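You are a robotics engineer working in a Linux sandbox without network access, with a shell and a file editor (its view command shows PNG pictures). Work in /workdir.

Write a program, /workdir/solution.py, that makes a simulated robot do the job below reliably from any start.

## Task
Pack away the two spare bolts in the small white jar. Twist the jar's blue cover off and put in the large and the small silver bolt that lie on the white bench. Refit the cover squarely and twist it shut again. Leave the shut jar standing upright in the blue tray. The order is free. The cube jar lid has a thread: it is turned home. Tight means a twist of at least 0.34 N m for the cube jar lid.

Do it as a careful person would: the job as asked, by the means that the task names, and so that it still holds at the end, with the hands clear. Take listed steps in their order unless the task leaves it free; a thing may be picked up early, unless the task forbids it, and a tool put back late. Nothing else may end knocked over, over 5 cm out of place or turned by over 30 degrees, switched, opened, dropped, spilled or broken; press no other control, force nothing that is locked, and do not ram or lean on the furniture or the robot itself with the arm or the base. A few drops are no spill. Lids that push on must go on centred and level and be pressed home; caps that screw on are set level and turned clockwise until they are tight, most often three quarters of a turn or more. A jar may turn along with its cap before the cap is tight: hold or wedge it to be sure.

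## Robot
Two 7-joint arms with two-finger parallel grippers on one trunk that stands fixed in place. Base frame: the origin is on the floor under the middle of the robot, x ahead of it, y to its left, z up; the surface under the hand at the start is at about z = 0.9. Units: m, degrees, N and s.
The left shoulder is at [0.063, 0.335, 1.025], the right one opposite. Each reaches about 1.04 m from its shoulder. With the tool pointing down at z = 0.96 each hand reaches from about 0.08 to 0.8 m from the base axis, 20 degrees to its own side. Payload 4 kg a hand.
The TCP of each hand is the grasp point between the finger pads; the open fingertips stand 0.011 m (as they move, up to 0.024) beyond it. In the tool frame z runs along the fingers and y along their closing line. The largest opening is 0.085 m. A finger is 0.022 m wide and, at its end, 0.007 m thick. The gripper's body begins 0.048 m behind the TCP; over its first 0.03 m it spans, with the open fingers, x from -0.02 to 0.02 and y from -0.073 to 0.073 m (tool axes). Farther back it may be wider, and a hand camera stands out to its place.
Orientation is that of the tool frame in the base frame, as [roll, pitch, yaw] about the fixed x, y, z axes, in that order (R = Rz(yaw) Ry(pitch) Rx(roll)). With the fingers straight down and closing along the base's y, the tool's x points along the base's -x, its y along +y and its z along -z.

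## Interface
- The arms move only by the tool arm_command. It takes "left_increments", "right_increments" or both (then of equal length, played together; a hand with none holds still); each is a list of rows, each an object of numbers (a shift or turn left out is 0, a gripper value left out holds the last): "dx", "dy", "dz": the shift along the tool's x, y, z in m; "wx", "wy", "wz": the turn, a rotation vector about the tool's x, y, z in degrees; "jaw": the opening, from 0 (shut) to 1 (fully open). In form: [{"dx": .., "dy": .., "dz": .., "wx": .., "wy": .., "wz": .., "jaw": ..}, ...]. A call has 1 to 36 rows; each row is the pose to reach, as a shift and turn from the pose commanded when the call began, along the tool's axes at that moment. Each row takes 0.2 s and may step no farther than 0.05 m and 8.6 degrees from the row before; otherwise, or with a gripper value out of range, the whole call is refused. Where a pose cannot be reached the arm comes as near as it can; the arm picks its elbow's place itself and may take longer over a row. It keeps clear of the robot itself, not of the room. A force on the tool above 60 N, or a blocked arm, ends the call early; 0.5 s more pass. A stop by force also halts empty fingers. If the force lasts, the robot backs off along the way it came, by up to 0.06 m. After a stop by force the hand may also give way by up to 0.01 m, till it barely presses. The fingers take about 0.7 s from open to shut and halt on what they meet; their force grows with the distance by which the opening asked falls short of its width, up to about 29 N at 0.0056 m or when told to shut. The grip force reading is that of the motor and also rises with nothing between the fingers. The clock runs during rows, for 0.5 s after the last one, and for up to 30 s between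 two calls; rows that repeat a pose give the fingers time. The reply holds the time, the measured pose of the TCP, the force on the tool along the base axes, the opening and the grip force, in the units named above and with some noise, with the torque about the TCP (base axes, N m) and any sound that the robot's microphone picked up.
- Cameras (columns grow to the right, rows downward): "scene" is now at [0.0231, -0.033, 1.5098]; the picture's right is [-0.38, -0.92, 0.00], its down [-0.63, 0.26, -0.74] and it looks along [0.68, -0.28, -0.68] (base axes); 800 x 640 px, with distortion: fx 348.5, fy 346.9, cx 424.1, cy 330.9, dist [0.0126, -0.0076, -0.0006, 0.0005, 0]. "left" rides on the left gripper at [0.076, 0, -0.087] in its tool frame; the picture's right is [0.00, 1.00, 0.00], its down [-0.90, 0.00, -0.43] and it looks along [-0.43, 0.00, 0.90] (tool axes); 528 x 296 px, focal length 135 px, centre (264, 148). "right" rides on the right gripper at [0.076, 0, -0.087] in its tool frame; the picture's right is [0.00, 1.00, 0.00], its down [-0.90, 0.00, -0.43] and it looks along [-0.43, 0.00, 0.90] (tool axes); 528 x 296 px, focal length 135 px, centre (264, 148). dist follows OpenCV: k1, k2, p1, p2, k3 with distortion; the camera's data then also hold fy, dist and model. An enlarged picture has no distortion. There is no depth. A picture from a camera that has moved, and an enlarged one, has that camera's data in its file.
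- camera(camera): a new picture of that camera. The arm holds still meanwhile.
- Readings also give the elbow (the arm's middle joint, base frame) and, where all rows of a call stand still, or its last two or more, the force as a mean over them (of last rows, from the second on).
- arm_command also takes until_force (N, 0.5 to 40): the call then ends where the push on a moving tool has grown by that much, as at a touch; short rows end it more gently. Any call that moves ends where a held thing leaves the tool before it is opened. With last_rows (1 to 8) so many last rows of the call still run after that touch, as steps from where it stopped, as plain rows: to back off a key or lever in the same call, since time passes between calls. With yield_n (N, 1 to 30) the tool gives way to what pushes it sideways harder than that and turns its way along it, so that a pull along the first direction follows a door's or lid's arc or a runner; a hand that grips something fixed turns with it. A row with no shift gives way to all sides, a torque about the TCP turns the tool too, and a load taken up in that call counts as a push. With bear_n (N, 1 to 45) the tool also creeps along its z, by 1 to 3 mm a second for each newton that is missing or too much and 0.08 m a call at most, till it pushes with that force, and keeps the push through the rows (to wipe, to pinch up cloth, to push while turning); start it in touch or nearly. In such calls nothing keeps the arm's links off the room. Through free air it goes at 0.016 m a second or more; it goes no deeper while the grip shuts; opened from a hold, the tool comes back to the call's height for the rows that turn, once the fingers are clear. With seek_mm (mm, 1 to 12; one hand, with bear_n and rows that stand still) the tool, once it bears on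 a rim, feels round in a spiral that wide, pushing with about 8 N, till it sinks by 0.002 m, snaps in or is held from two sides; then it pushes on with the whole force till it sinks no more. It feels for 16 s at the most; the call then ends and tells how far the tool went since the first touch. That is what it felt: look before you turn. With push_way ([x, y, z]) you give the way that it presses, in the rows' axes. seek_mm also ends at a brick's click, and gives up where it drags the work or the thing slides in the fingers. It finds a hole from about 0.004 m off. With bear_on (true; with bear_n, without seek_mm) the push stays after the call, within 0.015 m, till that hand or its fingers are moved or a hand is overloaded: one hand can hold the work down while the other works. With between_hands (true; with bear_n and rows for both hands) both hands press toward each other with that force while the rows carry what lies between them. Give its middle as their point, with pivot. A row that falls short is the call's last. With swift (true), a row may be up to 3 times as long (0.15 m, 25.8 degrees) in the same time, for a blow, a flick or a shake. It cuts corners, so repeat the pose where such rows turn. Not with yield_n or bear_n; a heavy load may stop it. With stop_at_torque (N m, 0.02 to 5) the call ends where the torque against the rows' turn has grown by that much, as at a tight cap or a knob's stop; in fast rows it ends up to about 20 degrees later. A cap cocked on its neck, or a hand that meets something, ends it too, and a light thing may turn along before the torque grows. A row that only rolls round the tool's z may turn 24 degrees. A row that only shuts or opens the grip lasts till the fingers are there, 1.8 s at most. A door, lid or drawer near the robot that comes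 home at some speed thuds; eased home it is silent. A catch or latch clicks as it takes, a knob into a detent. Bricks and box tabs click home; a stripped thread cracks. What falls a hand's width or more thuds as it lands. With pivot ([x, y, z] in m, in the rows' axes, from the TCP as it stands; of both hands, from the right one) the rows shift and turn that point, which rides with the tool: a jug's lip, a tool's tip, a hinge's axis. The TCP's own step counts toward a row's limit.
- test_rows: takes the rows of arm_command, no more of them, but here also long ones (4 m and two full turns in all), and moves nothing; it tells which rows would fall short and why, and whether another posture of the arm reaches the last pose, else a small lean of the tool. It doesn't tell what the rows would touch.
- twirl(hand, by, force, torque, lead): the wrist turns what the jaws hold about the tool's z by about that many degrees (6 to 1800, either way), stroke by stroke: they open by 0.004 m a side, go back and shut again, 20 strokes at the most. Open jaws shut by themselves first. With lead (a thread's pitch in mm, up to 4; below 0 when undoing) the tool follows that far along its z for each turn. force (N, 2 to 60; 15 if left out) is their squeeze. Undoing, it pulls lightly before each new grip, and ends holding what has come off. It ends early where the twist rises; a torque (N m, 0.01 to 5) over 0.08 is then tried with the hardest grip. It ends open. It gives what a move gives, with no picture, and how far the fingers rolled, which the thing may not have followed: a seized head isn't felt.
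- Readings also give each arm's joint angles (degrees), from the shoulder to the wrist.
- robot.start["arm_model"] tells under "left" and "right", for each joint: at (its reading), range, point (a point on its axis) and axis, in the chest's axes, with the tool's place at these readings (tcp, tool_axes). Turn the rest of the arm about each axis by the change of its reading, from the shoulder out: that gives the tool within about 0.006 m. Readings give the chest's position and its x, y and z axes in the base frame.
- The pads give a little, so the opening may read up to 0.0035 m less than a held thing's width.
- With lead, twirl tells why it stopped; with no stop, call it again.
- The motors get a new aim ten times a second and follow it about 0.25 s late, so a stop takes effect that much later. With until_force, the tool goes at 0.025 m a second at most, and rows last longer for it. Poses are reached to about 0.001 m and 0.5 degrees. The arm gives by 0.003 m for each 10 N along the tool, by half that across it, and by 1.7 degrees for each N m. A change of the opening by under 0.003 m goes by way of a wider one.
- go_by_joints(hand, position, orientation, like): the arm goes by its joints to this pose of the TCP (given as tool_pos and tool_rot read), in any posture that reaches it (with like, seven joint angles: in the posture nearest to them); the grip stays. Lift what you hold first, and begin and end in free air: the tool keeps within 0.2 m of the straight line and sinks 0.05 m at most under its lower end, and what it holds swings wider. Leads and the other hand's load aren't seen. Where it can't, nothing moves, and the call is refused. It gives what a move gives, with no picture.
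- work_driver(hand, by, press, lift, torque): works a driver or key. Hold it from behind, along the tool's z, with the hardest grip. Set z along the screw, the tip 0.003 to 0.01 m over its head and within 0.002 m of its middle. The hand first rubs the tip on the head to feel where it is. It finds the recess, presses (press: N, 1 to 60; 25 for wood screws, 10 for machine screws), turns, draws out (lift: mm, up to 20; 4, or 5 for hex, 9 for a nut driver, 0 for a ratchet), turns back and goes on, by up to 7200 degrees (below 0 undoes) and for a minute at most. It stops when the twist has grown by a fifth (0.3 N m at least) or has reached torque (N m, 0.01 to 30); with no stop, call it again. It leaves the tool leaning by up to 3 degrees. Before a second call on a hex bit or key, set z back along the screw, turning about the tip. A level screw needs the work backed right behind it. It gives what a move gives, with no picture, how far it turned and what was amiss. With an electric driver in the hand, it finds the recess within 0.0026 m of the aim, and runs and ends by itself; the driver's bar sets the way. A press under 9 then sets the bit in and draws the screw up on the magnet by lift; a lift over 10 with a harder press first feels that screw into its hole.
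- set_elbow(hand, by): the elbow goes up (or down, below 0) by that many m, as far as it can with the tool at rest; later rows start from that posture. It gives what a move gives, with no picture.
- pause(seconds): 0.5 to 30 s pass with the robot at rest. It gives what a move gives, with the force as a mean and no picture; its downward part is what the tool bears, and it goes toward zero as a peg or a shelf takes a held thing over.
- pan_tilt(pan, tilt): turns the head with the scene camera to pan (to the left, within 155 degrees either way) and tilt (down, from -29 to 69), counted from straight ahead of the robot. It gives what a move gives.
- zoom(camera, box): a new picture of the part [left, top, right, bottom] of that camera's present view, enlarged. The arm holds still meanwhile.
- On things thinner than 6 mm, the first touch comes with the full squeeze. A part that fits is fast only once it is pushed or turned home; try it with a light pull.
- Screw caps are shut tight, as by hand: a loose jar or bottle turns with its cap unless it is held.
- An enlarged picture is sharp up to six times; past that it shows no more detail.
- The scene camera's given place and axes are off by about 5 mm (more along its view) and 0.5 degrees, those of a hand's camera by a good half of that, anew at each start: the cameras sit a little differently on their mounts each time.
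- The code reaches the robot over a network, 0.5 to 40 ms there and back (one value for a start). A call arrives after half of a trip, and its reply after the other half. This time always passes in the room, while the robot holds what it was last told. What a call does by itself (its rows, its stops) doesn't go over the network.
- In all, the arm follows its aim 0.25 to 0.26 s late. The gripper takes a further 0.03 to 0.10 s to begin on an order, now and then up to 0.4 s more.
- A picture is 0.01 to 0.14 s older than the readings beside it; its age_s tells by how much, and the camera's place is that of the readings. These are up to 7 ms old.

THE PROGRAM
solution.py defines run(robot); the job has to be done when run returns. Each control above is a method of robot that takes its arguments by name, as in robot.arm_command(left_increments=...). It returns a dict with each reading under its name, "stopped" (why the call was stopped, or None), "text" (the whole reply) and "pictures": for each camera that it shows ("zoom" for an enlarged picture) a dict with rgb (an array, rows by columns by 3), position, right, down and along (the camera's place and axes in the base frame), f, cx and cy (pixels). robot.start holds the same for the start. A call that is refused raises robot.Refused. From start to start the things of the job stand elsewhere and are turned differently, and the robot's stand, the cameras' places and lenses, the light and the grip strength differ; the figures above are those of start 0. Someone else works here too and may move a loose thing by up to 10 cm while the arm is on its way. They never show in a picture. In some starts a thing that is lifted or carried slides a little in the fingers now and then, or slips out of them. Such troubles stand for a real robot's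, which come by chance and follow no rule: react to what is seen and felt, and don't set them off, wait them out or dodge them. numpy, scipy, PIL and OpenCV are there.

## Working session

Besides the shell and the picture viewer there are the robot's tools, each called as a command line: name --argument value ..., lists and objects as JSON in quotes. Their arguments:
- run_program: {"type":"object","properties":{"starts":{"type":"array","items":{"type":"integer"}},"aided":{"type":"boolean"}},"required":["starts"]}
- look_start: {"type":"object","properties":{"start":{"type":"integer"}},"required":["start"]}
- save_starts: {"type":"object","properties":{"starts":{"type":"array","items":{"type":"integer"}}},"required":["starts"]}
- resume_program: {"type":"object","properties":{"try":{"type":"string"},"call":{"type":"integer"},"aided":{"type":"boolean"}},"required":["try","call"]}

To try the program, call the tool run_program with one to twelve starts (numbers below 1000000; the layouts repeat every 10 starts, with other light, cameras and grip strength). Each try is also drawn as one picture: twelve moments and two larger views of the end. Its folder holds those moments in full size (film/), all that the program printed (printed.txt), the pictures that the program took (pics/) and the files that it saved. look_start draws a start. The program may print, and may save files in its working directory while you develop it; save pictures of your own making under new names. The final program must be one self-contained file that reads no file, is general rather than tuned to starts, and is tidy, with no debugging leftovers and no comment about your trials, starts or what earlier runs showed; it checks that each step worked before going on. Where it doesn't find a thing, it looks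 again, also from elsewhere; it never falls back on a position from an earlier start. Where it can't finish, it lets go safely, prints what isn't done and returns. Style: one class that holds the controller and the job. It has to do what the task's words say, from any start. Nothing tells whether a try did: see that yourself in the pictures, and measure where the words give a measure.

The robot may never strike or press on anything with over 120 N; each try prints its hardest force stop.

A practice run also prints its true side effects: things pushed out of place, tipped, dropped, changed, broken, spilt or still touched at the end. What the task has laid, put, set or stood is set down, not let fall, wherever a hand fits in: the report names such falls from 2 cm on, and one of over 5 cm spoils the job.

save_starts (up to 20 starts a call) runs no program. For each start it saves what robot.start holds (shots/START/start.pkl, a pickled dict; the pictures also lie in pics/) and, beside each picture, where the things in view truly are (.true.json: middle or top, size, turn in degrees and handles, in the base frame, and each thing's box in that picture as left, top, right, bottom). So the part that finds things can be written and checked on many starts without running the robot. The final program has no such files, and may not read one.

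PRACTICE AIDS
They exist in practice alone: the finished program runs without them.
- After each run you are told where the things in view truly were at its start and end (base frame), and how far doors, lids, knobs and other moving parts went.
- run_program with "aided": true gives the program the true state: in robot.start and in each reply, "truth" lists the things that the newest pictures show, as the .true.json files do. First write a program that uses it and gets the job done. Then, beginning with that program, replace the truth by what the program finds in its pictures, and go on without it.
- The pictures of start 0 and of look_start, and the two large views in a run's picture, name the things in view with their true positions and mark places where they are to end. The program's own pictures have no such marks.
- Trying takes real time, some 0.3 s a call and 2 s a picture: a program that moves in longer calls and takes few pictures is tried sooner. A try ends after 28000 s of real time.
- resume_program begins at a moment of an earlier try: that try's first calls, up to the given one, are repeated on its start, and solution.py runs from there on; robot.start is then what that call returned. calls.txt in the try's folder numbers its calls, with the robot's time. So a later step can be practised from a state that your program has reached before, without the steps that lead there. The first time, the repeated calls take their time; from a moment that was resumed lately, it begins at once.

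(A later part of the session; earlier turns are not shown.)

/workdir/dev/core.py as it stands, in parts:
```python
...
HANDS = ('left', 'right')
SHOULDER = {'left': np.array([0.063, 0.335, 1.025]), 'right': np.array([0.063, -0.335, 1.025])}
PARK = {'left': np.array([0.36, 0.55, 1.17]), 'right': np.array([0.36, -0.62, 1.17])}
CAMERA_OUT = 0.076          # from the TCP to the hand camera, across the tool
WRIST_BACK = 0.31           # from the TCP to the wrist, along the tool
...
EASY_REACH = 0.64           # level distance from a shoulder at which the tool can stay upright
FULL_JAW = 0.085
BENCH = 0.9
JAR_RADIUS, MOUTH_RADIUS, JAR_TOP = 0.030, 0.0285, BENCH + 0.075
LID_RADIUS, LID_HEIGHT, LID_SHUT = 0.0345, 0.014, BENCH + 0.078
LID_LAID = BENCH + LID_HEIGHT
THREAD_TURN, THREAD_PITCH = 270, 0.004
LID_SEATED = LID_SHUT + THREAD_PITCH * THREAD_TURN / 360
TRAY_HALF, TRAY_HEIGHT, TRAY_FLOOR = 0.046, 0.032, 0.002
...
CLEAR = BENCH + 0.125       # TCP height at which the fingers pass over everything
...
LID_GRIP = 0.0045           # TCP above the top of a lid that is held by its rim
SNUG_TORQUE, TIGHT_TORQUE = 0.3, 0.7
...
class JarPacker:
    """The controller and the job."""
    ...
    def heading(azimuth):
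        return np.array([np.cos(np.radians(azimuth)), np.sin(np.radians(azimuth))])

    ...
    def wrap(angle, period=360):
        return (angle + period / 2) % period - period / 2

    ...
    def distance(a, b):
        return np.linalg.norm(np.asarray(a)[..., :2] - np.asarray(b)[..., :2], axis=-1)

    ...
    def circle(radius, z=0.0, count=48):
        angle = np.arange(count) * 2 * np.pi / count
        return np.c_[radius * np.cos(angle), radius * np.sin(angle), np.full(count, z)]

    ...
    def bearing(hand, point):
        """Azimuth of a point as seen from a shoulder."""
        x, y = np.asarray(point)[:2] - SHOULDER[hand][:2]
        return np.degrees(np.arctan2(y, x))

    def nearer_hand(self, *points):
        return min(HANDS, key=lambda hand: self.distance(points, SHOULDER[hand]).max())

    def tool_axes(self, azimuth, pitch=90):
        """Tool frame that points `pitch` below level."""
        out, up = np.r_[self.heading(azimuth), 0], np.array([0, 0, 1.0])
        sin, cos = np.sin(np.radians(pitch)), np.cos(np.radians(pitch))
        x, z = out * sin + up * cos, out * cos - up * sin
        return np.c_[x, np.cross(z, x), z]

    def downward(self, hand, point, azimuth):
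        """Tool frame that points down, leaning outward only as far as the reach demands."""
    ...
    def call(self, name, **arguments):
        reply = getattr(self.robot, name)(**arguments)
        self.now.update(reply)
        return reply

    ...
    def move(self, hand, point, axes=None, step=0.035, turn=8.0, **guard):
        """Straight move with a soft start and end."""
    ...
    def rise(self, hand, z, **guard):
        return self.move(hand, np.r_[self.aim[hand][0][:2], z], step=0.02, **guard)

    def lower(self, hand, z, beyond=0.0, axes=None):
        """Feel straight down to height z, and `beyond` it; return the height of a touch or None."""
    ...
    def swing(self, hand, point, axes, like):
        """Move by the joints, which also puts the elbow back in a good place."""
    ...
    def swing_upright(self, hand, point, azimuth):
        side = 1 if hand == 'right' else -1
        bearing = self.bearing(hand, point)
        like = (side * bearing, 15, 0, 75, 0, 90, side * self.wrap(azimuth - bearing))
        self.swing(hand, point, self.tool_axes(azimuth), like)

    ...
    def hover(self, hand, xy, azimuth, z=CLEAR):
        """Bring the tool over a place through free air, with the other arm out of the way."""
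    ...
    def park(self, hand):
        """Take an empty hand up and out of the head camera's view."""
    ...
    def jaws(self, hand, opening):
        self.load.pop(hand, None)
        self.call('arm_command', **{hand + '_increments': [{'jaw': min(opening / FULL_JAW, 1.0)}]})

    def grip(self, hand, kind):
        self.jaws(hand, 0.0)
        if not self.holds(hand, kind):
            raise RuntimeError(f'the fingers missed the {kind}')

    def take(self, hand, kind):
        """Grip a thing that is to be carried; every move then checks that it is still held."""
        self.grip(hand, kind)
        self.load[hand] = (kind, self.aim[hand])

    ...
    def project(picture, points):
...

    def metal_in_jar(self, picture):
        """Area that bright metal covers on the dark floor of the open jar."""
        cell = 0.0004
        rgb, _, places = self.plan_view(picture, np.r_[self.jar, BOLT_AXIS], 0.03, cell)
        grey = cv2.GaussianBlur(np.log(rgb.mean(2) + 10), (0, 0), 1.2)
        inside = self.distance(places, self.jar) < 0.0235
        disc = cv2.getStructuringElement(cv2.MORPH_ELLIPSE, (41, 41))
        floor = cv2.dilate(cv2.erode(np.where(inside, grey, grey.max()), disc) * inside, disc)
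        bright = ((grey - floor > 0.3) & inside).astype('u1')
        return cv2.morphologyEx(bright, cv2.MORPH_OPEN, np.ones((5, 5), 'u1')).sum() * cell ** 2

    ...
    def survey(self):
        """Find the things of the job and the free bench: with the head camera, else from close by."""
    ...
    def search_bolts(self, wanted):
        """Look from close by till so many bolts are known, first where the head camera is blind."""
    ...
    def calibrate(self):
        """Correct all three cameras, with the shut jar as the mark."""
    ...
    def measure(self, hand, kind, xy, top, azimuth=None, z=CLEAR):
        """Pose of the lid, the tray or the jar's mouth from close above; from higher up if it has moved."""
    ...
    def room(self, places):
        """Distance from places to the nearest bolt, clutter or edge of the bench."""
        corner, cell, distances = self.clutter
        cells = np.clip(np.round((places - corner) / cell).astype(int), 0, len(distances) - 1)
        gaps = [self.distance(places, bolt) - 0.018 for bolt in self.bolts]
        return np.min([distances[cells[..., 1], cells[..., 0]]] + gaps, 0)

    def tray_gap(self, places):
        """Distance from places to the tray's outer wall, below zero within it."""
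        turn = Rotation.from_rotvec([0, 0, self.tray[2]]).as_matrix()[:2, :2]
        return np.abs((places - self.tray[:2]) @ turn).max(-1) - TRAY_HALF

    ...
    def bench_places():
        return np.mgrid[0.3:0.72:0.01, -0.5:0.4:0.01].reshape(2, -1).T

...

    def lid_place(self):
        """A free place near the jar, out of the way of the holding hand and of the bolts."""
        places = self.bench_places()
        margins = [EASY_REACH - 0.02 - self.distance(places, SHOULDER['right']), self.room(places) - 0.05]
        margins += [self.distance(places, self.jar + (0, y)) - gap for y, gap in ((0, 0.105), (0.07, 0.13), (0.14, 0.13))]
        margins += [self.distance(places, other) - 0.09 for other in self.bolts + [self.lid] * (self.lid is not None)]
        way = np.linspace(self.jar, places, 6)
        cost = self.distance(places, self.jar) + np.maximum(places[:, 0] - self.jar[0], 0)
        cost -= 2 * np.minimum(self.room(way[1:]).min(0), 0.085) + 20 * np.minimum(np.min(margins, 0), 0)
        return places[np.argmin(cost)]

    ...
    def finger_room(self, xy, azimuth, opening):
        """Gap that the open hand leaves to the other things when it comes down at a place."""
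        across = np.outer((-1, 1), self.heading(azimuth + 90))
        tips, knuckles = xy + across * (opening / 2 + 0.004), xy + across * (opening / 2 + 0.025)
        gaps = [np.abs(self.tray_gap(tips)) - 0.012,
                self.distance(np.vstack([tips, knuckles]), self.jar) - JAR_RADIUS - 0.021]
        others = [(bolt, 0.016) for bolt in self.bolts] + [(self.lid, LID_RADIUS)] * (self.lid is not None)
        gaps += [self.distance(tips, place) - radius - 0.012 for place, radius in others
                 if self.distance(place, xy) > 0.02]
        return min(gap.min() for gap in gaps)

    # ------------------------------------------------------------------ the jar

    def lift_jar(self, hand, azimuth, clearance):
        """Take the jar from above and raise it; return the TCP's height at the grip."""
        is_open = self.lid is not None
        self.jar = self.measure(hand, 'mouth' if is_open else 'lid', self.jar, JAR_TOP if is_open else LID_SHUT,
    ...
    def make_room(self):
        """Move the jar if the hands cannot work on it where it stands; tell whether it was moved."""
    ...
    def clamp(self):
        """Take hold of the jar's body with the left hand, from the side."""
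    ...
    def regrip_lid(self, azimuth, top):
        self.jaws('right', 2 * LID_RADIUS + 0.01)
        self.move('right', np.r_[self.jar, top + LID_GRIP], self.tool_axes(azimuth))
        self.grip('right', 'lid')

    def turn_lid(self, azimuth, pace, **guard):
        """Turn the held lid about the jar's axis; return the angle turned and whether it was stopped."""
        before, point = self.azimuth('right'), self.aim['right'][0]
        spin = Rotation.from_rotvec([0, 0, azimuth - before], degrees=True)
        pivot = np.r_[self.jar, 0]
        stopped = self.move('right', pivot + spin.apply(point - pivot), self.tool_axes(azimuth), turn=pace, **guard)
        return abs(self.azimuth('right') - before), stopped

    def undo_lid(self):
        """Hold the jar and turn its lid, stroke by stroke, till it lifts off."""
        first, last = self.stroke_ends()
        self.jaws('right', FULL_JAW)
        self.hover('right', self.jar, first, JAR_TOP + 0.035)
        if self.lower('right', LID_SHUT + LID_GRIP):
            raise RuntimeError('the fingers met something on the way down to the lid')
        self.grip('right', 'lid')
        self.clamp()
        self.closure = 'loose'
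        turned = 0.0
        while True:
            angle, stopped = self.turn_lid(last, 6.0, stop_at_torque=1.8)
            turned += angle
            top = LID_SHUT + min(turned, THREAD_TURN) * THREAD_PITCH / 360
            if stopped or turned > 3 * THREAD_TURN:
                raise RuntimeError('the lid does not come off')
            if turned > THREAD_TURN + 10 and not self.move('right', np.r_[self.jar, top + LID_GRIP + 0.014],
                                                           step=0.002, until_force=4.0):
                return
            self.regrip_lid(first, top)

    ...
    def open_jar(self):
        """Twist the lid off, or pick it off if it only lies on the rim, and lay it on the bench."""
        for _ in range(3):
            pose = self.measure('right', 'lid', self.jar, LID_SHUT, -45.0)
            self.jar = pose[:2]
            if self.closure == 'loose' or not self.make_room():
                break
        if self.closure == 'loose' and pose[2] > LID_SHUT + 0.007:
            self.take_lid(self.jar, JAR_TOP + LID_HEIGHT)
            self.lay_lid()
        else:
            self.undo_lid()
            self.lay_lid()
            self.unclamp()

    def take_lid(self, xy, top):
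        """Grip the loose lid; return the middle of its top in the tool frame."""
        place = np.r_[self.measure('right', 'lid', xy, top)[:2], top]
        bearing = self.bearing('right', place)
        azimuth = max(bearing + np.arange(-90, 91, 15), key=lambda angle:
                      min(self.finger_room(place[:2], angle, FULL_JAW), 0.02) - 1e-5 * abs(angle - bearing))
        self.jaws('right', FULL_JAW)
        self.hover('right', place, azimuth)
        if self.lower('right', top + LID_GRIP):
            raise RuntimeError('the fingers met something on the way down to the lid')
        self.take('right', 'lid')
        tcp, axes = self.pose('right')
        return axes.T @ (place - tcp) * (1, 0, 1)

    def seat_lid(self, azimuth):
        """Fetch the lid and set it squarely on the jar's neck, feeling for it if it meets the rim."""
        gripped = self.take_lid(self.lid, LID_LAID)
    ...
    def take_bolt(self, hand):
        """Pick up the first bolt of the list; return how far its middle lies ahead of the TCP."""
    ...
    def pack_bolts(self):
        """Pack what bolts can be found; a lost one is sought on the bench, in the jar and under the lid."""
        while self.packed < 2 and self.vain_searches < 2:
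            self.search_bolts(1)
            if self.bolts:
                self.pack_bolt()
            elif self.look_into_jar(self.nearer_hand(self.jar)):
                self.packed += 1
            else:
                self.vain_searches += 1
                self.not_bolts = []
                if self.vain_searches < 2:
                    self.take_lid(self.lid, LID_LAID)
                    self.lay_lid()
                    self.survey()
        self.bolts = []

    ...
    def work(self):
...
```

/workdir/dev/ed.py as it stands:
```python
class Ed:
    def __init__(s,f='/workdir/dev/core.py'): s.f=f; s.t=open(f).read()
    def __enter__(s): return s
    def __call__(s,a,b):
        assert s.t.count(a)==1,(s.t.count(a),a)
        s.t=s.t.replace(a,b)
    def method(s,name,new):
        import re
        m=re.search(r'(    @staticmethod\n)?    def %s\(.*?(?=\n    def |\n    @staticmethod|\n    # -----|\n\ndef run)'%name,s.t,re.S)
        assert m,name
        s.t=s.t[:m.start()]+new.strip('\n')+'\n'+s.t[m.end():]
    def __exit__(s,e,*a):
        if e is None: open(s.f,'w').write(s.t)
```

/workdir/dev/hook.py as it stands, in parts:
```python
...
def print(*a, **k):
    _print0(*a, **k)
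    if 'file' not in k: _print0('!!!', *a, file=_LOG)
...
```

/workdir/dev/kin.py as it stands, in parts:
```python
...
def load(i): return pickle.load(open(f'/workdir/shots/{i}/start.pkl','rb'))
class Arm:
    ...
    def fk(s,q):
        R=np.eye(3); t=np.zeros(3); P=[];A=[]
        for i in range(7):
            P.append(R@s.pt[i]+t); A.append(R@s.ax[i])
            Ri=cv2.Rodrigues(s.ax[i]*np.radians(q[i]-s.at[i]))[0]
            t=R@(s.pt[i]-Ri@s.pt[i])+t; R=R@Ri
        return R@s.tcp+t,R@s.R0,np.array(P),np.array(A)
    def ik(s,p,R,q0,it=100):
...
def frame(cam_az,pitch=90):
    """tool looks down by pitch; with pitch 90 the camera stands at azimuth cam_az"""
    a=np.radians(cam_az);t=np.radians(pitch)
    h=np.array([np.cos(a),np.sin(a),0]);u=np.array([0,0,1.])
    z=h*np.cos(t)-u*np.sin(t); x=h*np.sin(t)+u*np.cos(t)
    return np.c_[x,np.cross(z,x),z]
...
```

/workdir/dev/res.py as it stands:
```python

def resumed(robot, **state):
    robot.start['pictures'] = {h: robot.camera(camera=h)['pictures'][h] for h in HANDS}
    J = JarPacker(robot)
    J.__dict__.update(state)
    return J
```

```bash
cd /workdir/dev; cp core.py core_v3.py; cat > e10.py <<'E'
from ed import Ed
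with Ed() as rep:
    rep('''    def metal_in_jar(self, picture):''','''    def shows_hollow(self, picture, pose):
        """Whether a lid seen from above lies upside down, with a dark wall inside its rim."""
        rings = self.project(picture, np.array([self.circle(0.0295), self.circle(0.015)]) + pose).astype('f4')
        wall, middle = np.median(cv2.remap(picture['rgb'], rings, None, cv2.INTER_LINEAR)[..., 2], axis=1)
        return wall < 0.78 * middle

    def metal_in_jar(self, picture):''')
    rep.method('lid_place','''
    def lid_place(self, hand):
        """A free place near the jar, out of the way of the holding hand and of the bolts."""
        places = self.bench_places()
        taken = [(self.jar + (0, y), gap) for y, gap in ((0, 0.105), (0.07, 0.13), (0.14, 0.13))]
        taken += [(other, 0.09) for other in self.bolts + [self.lid] * (self.lid is not None)]
        margins = [self.distance(places, place) - gap for place, gap in taken] + [self.room(places) - 0.05]
        margins += [EASY_REACH - 0.02 - self.distance(places, SHOULDER[user]) for user in (hand, 'right')]
        way = np.linspace(self.jar, places, 6)
        cost = self.distance(places, self.jar) + np.maximum(places[:, 0] - self.jar[0], 0)
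        cost -= 2 * np.minimum(self.room(way[1:]).min(0), 0.085) + 20 * np.minimum(np.min(margins, 0), 0)
        return places[np.argmin(cost)]
''')
    rep('''        return min(gap.min() for gap in gaps)
''','''        return min(gap.min() for gap in gaps)

    def lid_azimuth(self, hand, xy, wanted):
        """The azimuth nearest to the wanted one that leaves the fingers room round a lid."""
        return max(self.bearing(hand, xy) + np.arange(-90, 91, 15), key=lambda angle:
                   min(self.finger_room(xy, angle, FULL_JAW), 0.02) - 1e-5 * abs(angle - wanted))
''')
    rep.method('lay_lid','''
    def lay_lid(self, hand='right'):
        """Lay the held lid on a free part of the bench."""
        place, height = self.lid_place(hand), LID_LAID + LID_GRIP
        azimuth = self.lid_azimuth(hand, place, self.azimuth(hand))
        self.load[hand] = ('lid', (np.r_[place, height], self.tool_axes(azimuth)))
        self.hover(hand, place, azimuth, max(JAR_TOP + 0.035, self.aim[hand][0][2] + 0.01))
        touch = self.lower(hand, height, beyond=0.005)
        if touch is None or touch > height + 0.012:
            raise RuntimeError('the place for the lid was not free')
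        self.jaws(hand, FULL_JAW)
        self.lid = place
        self.rise(hand, CLEAR)

    def turn_lid_over(self):
        """Pass the held lid to the left hand, which takes it from its other side and lays it down."""
        place = self.lid_place('left')
        middle, across = np.r_[place, BENCH + 0.19], np.array([0, 1.0, 0])
        gap = (LID_GRIP + LID_HEIGHT / 2) * across
        self.rise('right', middle[2])
        self.swing('right', middle - gap, self.tool_axes(90, 0), FACING['right'])
        self.jaws('left', FULL_JAW)
        crossed = self.tool_axes(-90, 0) @ Rotation.from_euler('z', 90, degrees=True).as_matrix()
        self.swing('left', middle + 0.16 * across, crossed, FACING['left'])
        self.move('left', middle + 0.05 * across, crossed)
        if self.move('left', middle + gap, step=0.005, until_force=4.0):
            raise RuntimeError('the left hand met something on its way to the lid')
        self.grip('left', 'lid')
        self.jaws('right', FULL_JAW)
        self.move('right', middle - 0.16 * across)
        self.park('right')
        self.swing_upright('left', middle, self.bearing('left', place))
        self.move('left', np.r_[place, CLEAR])
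        self.lay_lid('left')
''')
    rep.method('take_lid','''
    def take_lid(self, xy, top):
        """Grip the loose lid, if it lies top up; return the middle of its top in the tool frame."""
        pose = self.measure('right', 'lid', xy, top)
        place, upside_down = np.r_[pose[:2], top], self.shows_hollow(self.picture, pose)
        self.jaws('right', FULL_JAW)
        self.hover('right', place, self.lid_azimuth('right', place[:2], self.azimuth('right')))
        if self.lower('right', top + LID_GRIP):
            raise RuntimeError('the fingers met something on the way down to the lid')
        self.take('right', 'lid')
        if upside_down:
            self.turn_lid_over()
            raise RuntimeError('the lid lay upside down and had to be turned over')
        tcp, axes = self.pose('right')
        return axes.T @ (place - tcp) * (1, 0, 1)
''')
    rep('''CAMERA_OUT = 0.076 ''','''FACING = {'left': (-40, 60, -47, 112, -52, 46, 52), 'right': (-40, 60, -47, 112, -52, 46, 142)}
CAMERA_OUT = 0.076 ''')
    rep('''        self.clamp()
        self.closure = 'loose'
        turned = 0.0
        while True:
            angle, stopped = self.turn_lid(last, 6.0, stop_at_torque=1.8)
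            turned += angle
            top = LID_SHUT + min(turned, THREAD_TURN) * THREAD_PITCH / 360
            if stopped or turned > 3 * THREAD_TURN:
''','''        self.clamp()
        if self.closure == 'loose':     # a lid that has dropped onto the neck must be run in before it runs out
            self.regrip_lid(last, LID_SEATED)
            self.turn_lid(first, 4.0, stop_at_torque=SNUG_TORQUE, bear_n=5.0)
        self.closure = 'loose'
        turned = 0.0
        while True:
            angle, stopped = self.turn_lid(last, 6.0, stop_at_torque=1.8)
            turned += angle
            top = LID_SHUT + min(turned, THREAD_TURN) * THREAD_PITCH / 360
            if stopped or abs(self.now['right_torque'][2]) > 0.5 or turned > 3 * THREAD_TURN:
''')
    rep('''                    self.lay_lid()
                    self.survey()
''','''                    self.lay_lid()
                    self.bolts = [self.jar]
                    self.make_room()
                    self.survey()
''')
    rep('''a lost one is sought on the bench, in the jar and under the lid."""''','''a lost one is sought on the bench, in the jar, and by lid and jar."""''')
E
python3 e10.py; cat kin.py | head -50; cd ..; grep -hE '^[0-9]+ t.*undo_lid/turn_lid' runs/01[467]*/log.txt | sed -e 's/.*T\[\([^]]*\)\].*/\1/' | awk '{print ($3<0?-$3:$3)}' | sort -n | tail -5
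```

```text
import numpy as np, pickle, cv2
from scipy.spatial.transform import Rotation as Rot
def load(i): return pickle.load(open(f'/workdir/shots/{i}/start.pkl','rb'))
class Arm:
    def __init__(s,start,hand):
        m=start['arm_model'][hand]; s.at=np.array(m['at']); s.rng=np.array(m['range']); s.pt=np.array(m['point'])+start['chest position']
        s.ax=np.array(m['axis']); s.ax/=np.linalg.norm(s.ax,axis=1)[:,None]; s.tcp=np.array(m['tcp'])+start['chest position']; s.R0=np.array(m['tool_axes']).T
    def fk(s,q):
        R=np.eye(3); t=np.zeros(3); P=[];A=[]
        for i in range(7):
            P.append(R@s.pt[i]+t); A.append(R@s.ax[i])
            Ri=cv2.Rodrigues(s.ax[i]*np.radians(q[i]-s.at[i]))[0]
            t=R@(s.pt[i]-Ri@s.pt[i])+t; R=R@Ri
        return R@s.tcp+t,R@s.R0,np.array(P),np.array(A)
    def ik(s,p,R,q0,it=100):
        q=np.array(q0,float)
        for _ in range(it):
            pp,RR,P,A=s.fk(q)
            e=np.r_[p-pp,0.3*cv2.Rodrigues(R@RR.T)[0].ravel()]
            if np.linalg.norm(e)<2e-4: return q,True
            J=np.vstack([np.cross(A,pp-P).T,0.3*A.T])
            dq=np.degrees(J.T@np.linalg.solve(J@J.T+1e-4*np.eye(6),e))
            dq*=min(1,15/np.abs(dq).max())
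            q=np.clip(q+dq,s.rng[:,0]+2,s.rng[:,1]-2)
        return q,False
def frame(cam_az,pitch=90):
    """tool looks down by pitch; with pitch 90 the camera stands at azimuth cam_az"""
    a=np.radians(cam_az);t=np.radians(pitch)
    h=np.array([np.cos(a),np.sin(a),0]);u=np.array([0,0,1.])
    z=h*np.cos(t)-u*np.sin(t); x=h*np.sin(t)+u*np.cos(t)
    return np.c_[x,np.cross(z,x),z]
def ray(pic,u,v):
    fy=pic.get('fy',pic['f'])
    K=np.array([[pic['f'],0,pic['cx']],[0,fy,pic['cy']],[0,0,1]])
    n=cv2.undistortPoints(np.array([[[u,v]]],float),K,np.array(pic.get('dist',np.zeros(5)),float))[0,0]
    return n[0]*pic['right']+n[1]*pic['down']+pic['along']
def hit(pic,u,v,z):
    d=ray(pic,u,v); return pic['position']+d*(z-pic['position'][2])/d[2]
0.09
0.09
0.1
0.1
0.11
```

```bash
cd /workdir/dev; cat > p5.py <<'E'
from kin import *
np.set_printoptions(precision=2,suppress=True,linewidth=150)
S=load(0)
for hand,R0,dy in (('right',frame(90,0),-0.012),('left',frame(-90,0),0.012)):
    A=Arm(S,hand); print(hand,A.rng.tolist())
    for roll in (0,90,-90):
        R=R0@Rot.from_euler('z',roll,degrees=True).as_matrix()
        sols=[]
        rng=np.random.default_rng(0)
        for k in range(60):
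            q0=np.array([rng.uniform(-90,90),rng.uniform(-20,60),rng.uniform(-40,40),80,rng.uniform(-100,100),rng.uniform(-90,90),rng.uniform(-150,150)])
            q,ok=A.ik(np.array([0.48,-0.06+dy,1.09]),R,q0)
            if ok:
                m=np.min(np.minimum(q-A.rng[:,0],A.rng[:,1]-q)); el=A.fk(q)[2][3]
                sols.append((np.abs(q[:6]-(0,15,0,75,0,90)).sum(),m,q,el))
        sols.sort(key=lambda s:s[0])
        for s in sols[:3]: print('  roll',roll,round(s[0]),round(s[1]),s[2].round(),s[3])
E
python3 p5.py
```

```text
right [[-175.0, 175.0], [-126.0, 126.0], [-175.0, 175.0], [2.0, 145.0], [-175.0, 175.0], [-117.0, 117.0], [-175.0, 175.0]]
  roll 0 154 23 [ -6.  38.   1. 111. -84.  94. 149.] [ 0.32 -0.36  1.36]
  roll 0 184 28 [-20.  40. -19. 110. -79.  83. 147.] [ 0.31 -0.43  1.35]
  roll 0 195 11 [  8.  39.  22. 111. -89. 106. 149.] [ 0.32 -0.3   1.35]
  roll 90 154 23 [ -7.  38.   0. 111. -84.  94.  59.] [ 0.32 -0.37  1.36]
  roll 90 155 23 [ -6.  38.   1. 111. -84.  94.  59.] [ 0.32 -0.36  1.36]
  roll 90 155 25 [ -9.  38.  -3. 110. -83.  92.  58.] [ 0.31 -0.38  1.36]
  roll -90 158 21 [  -4.   38.    5.  111.  -85.   96. -121.] [ 0.32 -0.35  1.36]
  roll -90 162 19 [  -2.   38.    7.  111.  -86.   98. -121.] [ 0.32 -0.34  1.36]
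  roll -90 167 17 [   1.   38.   11.  111.  -86.  100. -121.] [ 0.32 -0.33  1.36]
left [[-175.0, 175.0], [-126.0, 126.0], [-175.0, 175.0], [2.0, 145.0], [-175.0, 175.0], [-117.0, 117.0], [-175.0, 175.0]]
  roll 0 176 26 [  2.  39. -10. 110. -95.  80. 149.] [0.32 0.32 1.35]
  roll 0 203 22 [  21.   39.   17.  111. -102.   95.  147.] [0.31 0.24 1.35]
  roll 0 205 22 [  21.   39.   18.  111. -102.   95.  147.] [0.31 0.24 1.35]
  roll 90 171 33 [   7.   38.   -3.  110.  -97.   84. -121.] [0.32 0.3  1.36]
  roll 90 174 35 [   4.   38.   -7.  110.  -96.   81. -121.] [0.32 0.32 1.36]
  roll 90 176 29 [  12.   38.    5.  110.  -99.   88. -122.] [0.31 0.28 1.36]
  roll -90 172 34 [  7.  38.  -4. 110. -97.  83.  59.] [0.32 0.31 1.36]
  roll -90 176 35 [  3.  38.  -9. 110. -96.  80.  59.] [0.32 0.32 1.35]
  roll -90 178 35 [  1.  39. -11. 110. -95.  79.  59.] [0.32 0.33 1.35]
```

```bash
cd /workdir/dev; cat > e10.py <<'E'
from ed import Ed
with Ed() as rep:
    rep('''FACING = {'left': (-40, 60, -47, 112, -52, 46, 52), 'right': (-40, 60, -47, 112, -52, 46, 142)}
''','''HOLDING = (-40, 60, -47, 112, -52, 46, 142)     # joint angles of the arm that holds the jar
FACING = (0, 38, 0, 110, -90, 88, 100)          # joint angles of either arm as it faces the other
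''')
    rep("FACING['right']","FACING"); rep("FACING['left']","FACING")
    rep("axes, (-40, 60, -47, 112, -52, 46, 142))","axes, HOLDING)")
    rep("Rotation.from_euler('z', 90, degrees=True)","Rotation.from_euler('z', -90, degrees=True)")
E
python3 e10.py; cat > x1.py <<'E'

def run(robot):
    J = resumed(robot, closure='loose', packed=2, camera_error={'left': np.array([0.0015, 0.0004, 0.0050]), 'right': np.array([0.0013, 0.0019, -0.0040]), 'scene': np.zeros(3)})
    try: J.work()
    finally: pickle.dump(_PICS, open('pics.pkl', 'wb'))
E
cat core.py hook.py res.py x1.py > ../solution.py
```

```text
(no output)
```

resume_program --try "018_start60" --call 141 --aided true

```text
start 60: the program ran to its end; ended at 497 s after 110 calls; force stops 0; side effects: none; picture: runs/019_start60/film.png
truly, at the start (base frame, m): cube jar middle [0.47, 0.1, 0.938], turned -90.0 degrees; small bolt middle [0.397, -0.138, 0.905], turned -38.0 degrees; blue tray top [0.515, -0.309, 0.902], turned -18.0 degrees; cube jar lid middle [0.47, 0.1, 0.971], turned -90.0 degrees; blue tray middle [0.515, -0.309, 0.916], turned -18.0 degrees; fibreboard offcut middle [0.653, 0.113, 0.903], turned -125.0 degrees; red cube middle [0.7, -0.125, 0.915], turned -89.0 degrees; green cube middle [0.7, -0.172, 0.915], turned -100.0 degrees; yellow cube middle [0.7, -0.078, 0.915], turned -102.0 degrees; usb stick middle [0.676, 0.015, 0.904], turned -70.0 degrees
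truly, at the end (base frame, m): cube jar middle [0.516, -0.309, 0.94], turned -92.0 degrees; blue tray top [0.515, -0.309, 0.902], turned -18.0 degrees; cube jar lid middle [0.516, -0.309, 0.974], turned 150.0 degrees; marker pen middle [0.65, 0.39, 0.909], turned -78.0 degrees; belt conveyor middle [0.735, -0.702, 0.941], turned -92.0 degrees; blue tray middle [0.515, -0.309, 0.916], turned -18.0 degrees
solution.py:881: UserWarning: Gimbal lock detected. Setting third angle to zero since it is not possible to uniquely determine all angles.
  self.turn_lid_over()
Looking again: the lid lay upside down and had to be turned over
Done: both bolts are in the jar, its lid is tight and it stands in the blue tray.
```

```bash
cd /workdir; grep -E 'turn_lid_over|TRUTH cube jar lid' runs/019_start60/log.txt | head -32 | cut -c1-220 | sed -e 's/shut_jar.seat_lid.take_lid.//'
```

```text
      TRUTH cube jar lid [0.393, -0.066, 0.907] 106.0 180
      TRUTH cube jar lid [0.393, -0.067, 0.907] 106.0 180
15 t310 turn_lid_over/rise/move r p[0.3937 -0.0669 1.0907] az39 F[0.5 -0.5 0.6] T[-0.01 0.0 -0.01] w0.0688 q[30 16 -10 80 3 84 -1]
      TRUTH cube jar lid [0.393, -0.067, 1.079] 106.0 180
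16 t319 turn_lid_over/swing r p[0.4898 -0.0411 1.0901] az74 F[-0.4 -0.2 0.3] T[-0.02 0.0 -0.01] w0.0688 q[-31 47 -43 108 -73 64 143]
      TRUTH cube jar lid [0.49, -0.029, 1.089] 180.0 90
17 t320 turn_lid_over/jaws l p[0.3598 0.55 1.1704] az-24 F[0.1 -0.4 0.1] T[0.02 -0.02 0.01] w0.0852 q[-34 8 4 75 -1 97 61]
18 t325 turn_lid_over/swing l p[0.4901 0.13 1.0902] az0 F[1.0 0.2 -0.4] T[-0.03 0.02 -0.02] w0.0852 q[-18 40 -6 106 -76 95 56]
19 t327 turn_lid_over/move l p[0.4903 0.019 1.0908] az-0 F[-0.5 -0.6 0.7] T[0.0 0.0 0.03] w0.0852 q[-7 39 -10 109 -88 84 57]
      TRUTH cube jar lid [0.49, -0.03, 1.089] 180.0 90
20 t329 turn_lid_over/move l p[0.4897 -0.0196 1.0909] az0 F[0.2 1.2 -0.3] T[-0.02 0.02 0.01] w0.0852 q[-3 39 -12 108 -91 81 58]
      TRUTH cube jar lid [0.49, -0.029, 1.089] 180.0 90
21 t331 turn_lid_over/grip/jaws l p[0.4898 -0.0183 1.0901] az0 F[1.3 0.9 0.0] T[0.05 0.04 0.0] w0.0685 q[-3 39 -12 109 -91 81 58]
      TRUTH cube jar lid [0.489, -0.03, 1.09] 180.0 90
22 t332 turn_lid_over/jaws r p[0.4905 -0.0414 1.0899] az103 F[0.0 -0.2 0.1] T[0.04 0.01 0.0] w0.0846 q[-31 48 -43 108 -73 64 143]
      TRUTH cube jar lid [0.489, -0.03, 1.091] 180.0 90
23 t334 turn_lid_over/move r p[0.4908 -0.1908 1.0893] az103 F[0.4 -0.3 -0.1] T[0.0 0.0 0.0] w0.0846 q[-46 48 -38 102 -59 81 136]
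24 t335 turn_lid_over/park/move r p[0.4912 -0.1895 1.1095] az118 F[0.1 0.8 -0.5] T[-0.01 0.01 0.02] w0.0846 q[-46 46 -39 101 -60 82 133]
25 t339 turn_lid_over/park/swing_upright/swing r p[0.3597 -0.6201 1.1701] az16 F[-0.2 -0.1 -0.4] T[-0.01 -0.01 -0.05] w0.0846 q[-45 15 -1 67 0 99 60]
26 t345 turn_lid_over/swing_upright/swing l p[0.4898 -0.0305 1.0901] az-41 F[0.5 0.0 0.4] T[0.04 -0.01 -0.01] w0.0685 q[45 36 12 47 -7 97 5]
      TRUTH cube jar lid [0.49, -0.03, 1.079] 163.0 0
27 t346 turn_lid_over/move l p[0.4901 -0.0301 1.0245] az-41 F[0.4 -0.1 -0.3] T[0.02 -0.01 0.01] w0.0685 q[45 36 12 60 -7 85 5]
      TRUTH cube jar lid [0.49, -0.03, 1.013] 163.0 0
28 t347 turn_lid_over/lay_lid/hover/move l p[0.4909 -0.0299 1.0346] az-26 F[-0.9 0.5 0.5] T[0.0 0.03 -0.01] w0.0685 q[47 36 15 59 -9 86 -8]
      TRUTH cube jar lid [0.49, -0.03, 1.023] 178.0 0
29 t354 turn_lid_over/lay_lid/lower l p[0.4903 -0.0309 0.9184] az-26 F[0.1 -0.3 1.7] T[0.0 0.0 0.01] w0.0685 q[47 40 13 73 -9 68 -8] STOP:stopped in row 28 (left hand): the force on the tool ch
      TRUTH cube jar lid [0.49, -0.031, 0.907] 178.0 0
30 t354 turn_lid_over/lay_lid/jaws l p[0.4903 -0.0308 0.9183] az-26 F[-0.8 0.8 0.4] T[0.04 0.0 -0.04] w0.0854 q[47 40 13 73 -9 68 -8]
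      TRUTH cube jar lid [0.49, -0.03, 0.907] 178.0 0
31 t357 turn_lid_over/lay_lid/rise/move l p[0.491 -0.0307 1.0264] az-26 F[-0.2 -0.4 -0.3] T[0.01 0.02 0.01] w0.0854 q[46 36 13 60 -8 85 -9]
      TRUTH cube jar lid [0.491, -0.031, 0.907] 178.0 0
      TRUTH cube jar lid [0.49, -0.03, 1.014] 178.0 0
```

View /workdir/runs/019_start60/film.png

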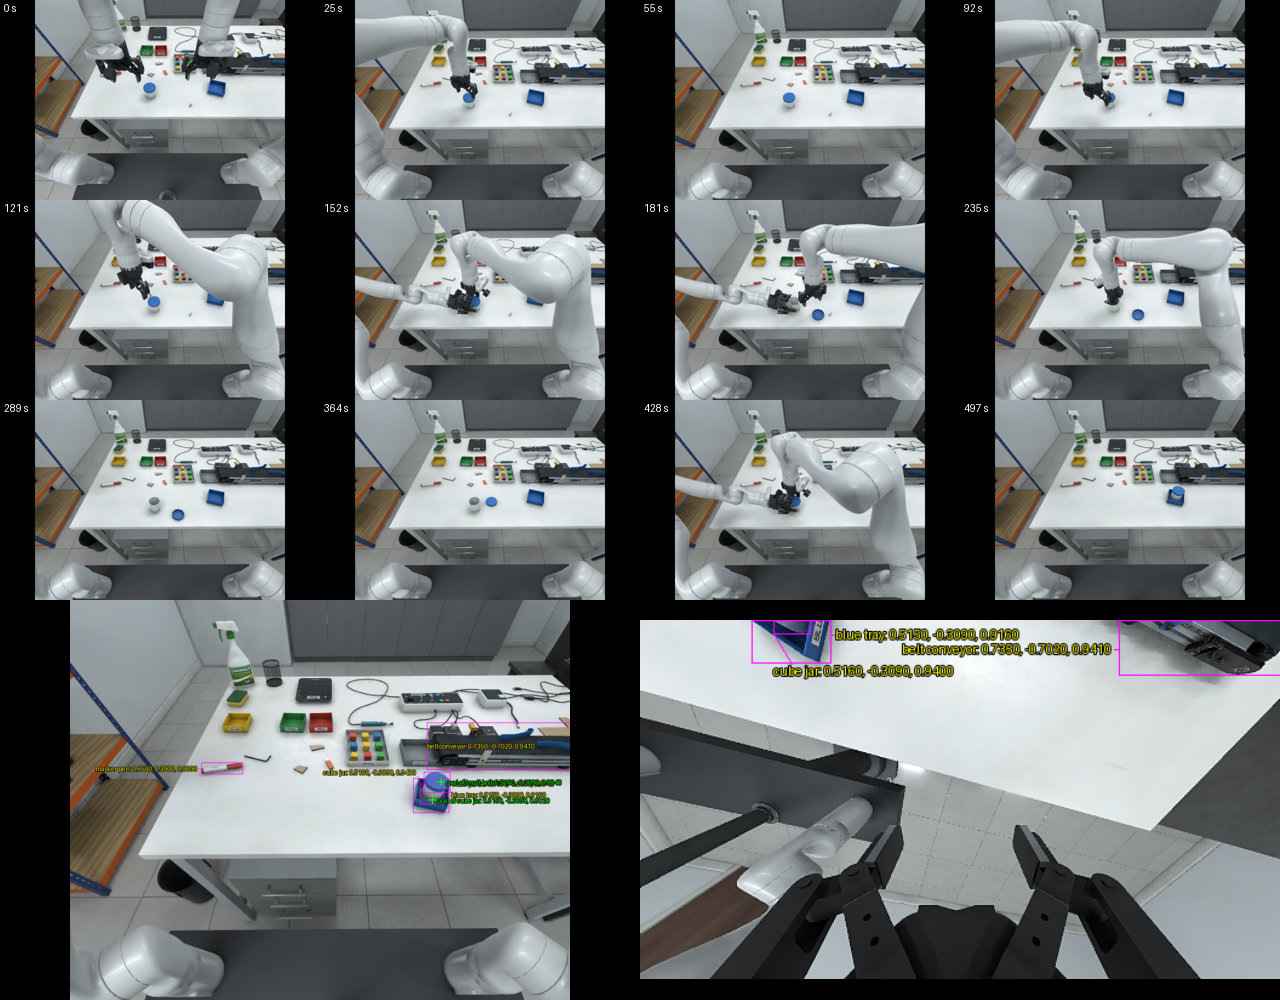

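```bash
cd /workdir/dev; cat > e10.py <<'E'
from ed import Ed
with Ed() as rep:
    rep('''        self.rise('right', middle[2])
        self.swing('right', middle - gap, self.tool_axes(90, 0), FACING)
        self.jaws('left', FULL_JAW)
        crossed = self.tool_axes(-90, 0) @ Rotation.from_euler('z', -90, degrees=True).as_matrix()
        self.swing('left', middle + 0.16 * across, crossed, FACING)
        self.move('left', middle + 0.05 * across, crossed)
''','''        giving, taking = (self.tool_axes(azimuth, 0) @ Rotation.from_euler('z', roll, degrees=True).as_matrix()
                          for azimuth, roll in ((90, 15), (-90, -105)))
        self.rise('right', middle[2])
        self.swing('right', middle - gap, giving, FACING)
        self.jaws('left', FULL_JAW)
        self.swing('left', middle + 0.16 * across, taking, FACING)
        self.move('left', middle + 0.05 * across, taking)
''')
    rep('''        self.move('left', np.r_[place, CLEAR])
        self.lay_lid('left')''','''        self.lay_lid('left')''')
E
python3 e10.py; cat > scr.py <<'E'

# ---- development: rearrange the bench before the job
def scramble(robot):
    g = np.random.default_rng(int(robot.start['pictures']['scene']['rgb'][::7, ::7].sum()) + SEED)
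    J = JarPacker(robot)
    home = {h: (J.pose(h), robot.start[h + '_joint angles']) for h in HANDS}
    J.survey(); J.calibrate(); J.survey(); J.search_bolts(2)
    jar = J.jar
    # tray
    if g.random() < 0.8:
        for _ in range(2000):
            t = jar + (g.uniform(-0.11, 0.10), g.uniform(-0.55, -0.125) if g.random() < 0.5 else g.uniform(-0.25, -0.115))
            if all(J.distance(t, b) > 0.1 for b in J.bolts) and J.distance(t, SHOULDER['right']) < 0.63: break
        pose = J.measure('right', 'tray', J.tray, BENCH + TRAY_HEIGHT)
        yaw = np.degrees(pose[3]); b = J.bearing('right', pose)
        az = b + J.wrap(yaw - b, 90)
        side = 0.0445 * J.heading(az - 90)
        J.jaws('right', 0.025)
        J.hover('right', pose[:2] + side, az)
        J.lower('right', 0.936)
        J.jaws('right', 0.0)
        J.rise('right', 0.965)
        turn = g.uniform(-45, 45)
        J.move('right', np.r_[t + 0.0445 * J.heading(az + turn - 90), 0.965], J.tool_axes(az + turn), step=0.02)
        J.lower('right', 0.936, 0.002)
        J.jaws('right', 0.025)
        J.rise('right', CLEAR)
        J.tray = np.r_[t, np.radians(yaw + turn)]
    placed = []
    while J.bolts:
        mode = g.choice(['any', 'jar', 'tray', 'pair'], p=[0.45, 0.2, 0.2, 0.15])
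        for k in range(5000):
            p = jar + (g.uniform(-0.14, 0.11), g.uniform(-0.3, 0.28))
            if k < 3000:
                if mode == 'jar' and J.distance(p, jar) > 0.085: continue
                if mode == 'tray' and J.tray_gap(p) > 0.05: continue
                if mode == 'pair' and placed and J.distance(p, placed[0]) > 0.06: continue
            hand = J.nearer_hand(J.bolts[0], p)
            if (J.distance(p, jar) > 0.064 and J.tray_gap(p) > 0.03 and all(J.distance(p, o) > 0.042 for o in placed + J.bolts[1:])
                    and J.distance([p, J.bolts[0]], SHOULDER[hand]).max() < 0.69): break
        ahead = J.take_bolt(hand)
        keep, J.bolts = J.bolts, J.bolts + placed
        az = max(J.bearing(hand, p) + g.uniform(-90, 90, 12), key=lambda a: min(J.finger_room(p - ahead * J.heading(a), a, 0.02), 0.003))
        J.bolts = keep
        q = p - ahead * J.heading(az)
        J.hover(hand, q, az)
        J.lower(hand, BENCH + 0.026, 0.002, J.downward(hand, np.r_[q, BENCH + 0.026], az))
        J.jaws(hand, J.now[hand + '_grip_width'] + 0.008)
        J.rise(hand, CLEAR)
        placed.append(p)
    for h in HANDS: J.park(h)
    for h in HANDS: J.jaws(h, FULL_JAW); J.swing(h, *home[h][0], home[h][1])
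    print('SCRAMBLED tray', (J.tray[:2] - jar).round(3), 'bolts', [(p - jar).round(3) for p in placed])
    for h in HANDS: robot.start['pictures'][h] = J.call('camera', camera=h)['pictures'][h]
    robot.start.update({k: v for k, v in J.now.items() if k != 'pictures'})
_run1 = run
def run(robot):
    global PDROP, MAXS
    saved = globals().get('PDROP'), globals().get('MAXS')
    PDROP, MAXS = {}, 0
    try: scramble(robot)
    except RuntimeError as e:
        print('scramble failed', e); return
    PDROP, MAXS = saved
    _run1(robot)
E
cat > sb.sh <<'E'
cd /workdir/dev; (cat core.py hook.py chaos.py scr.py; echo "SEED=1; PDROP={}; MAXD={}; MAXS=0; PSHIFT=0; $1") > ../solution.py
E
sh sb.sh; python3 -c "import ast;ast.parse(open('/workdir/solution.py').read())"
```

```text
(no output)
```

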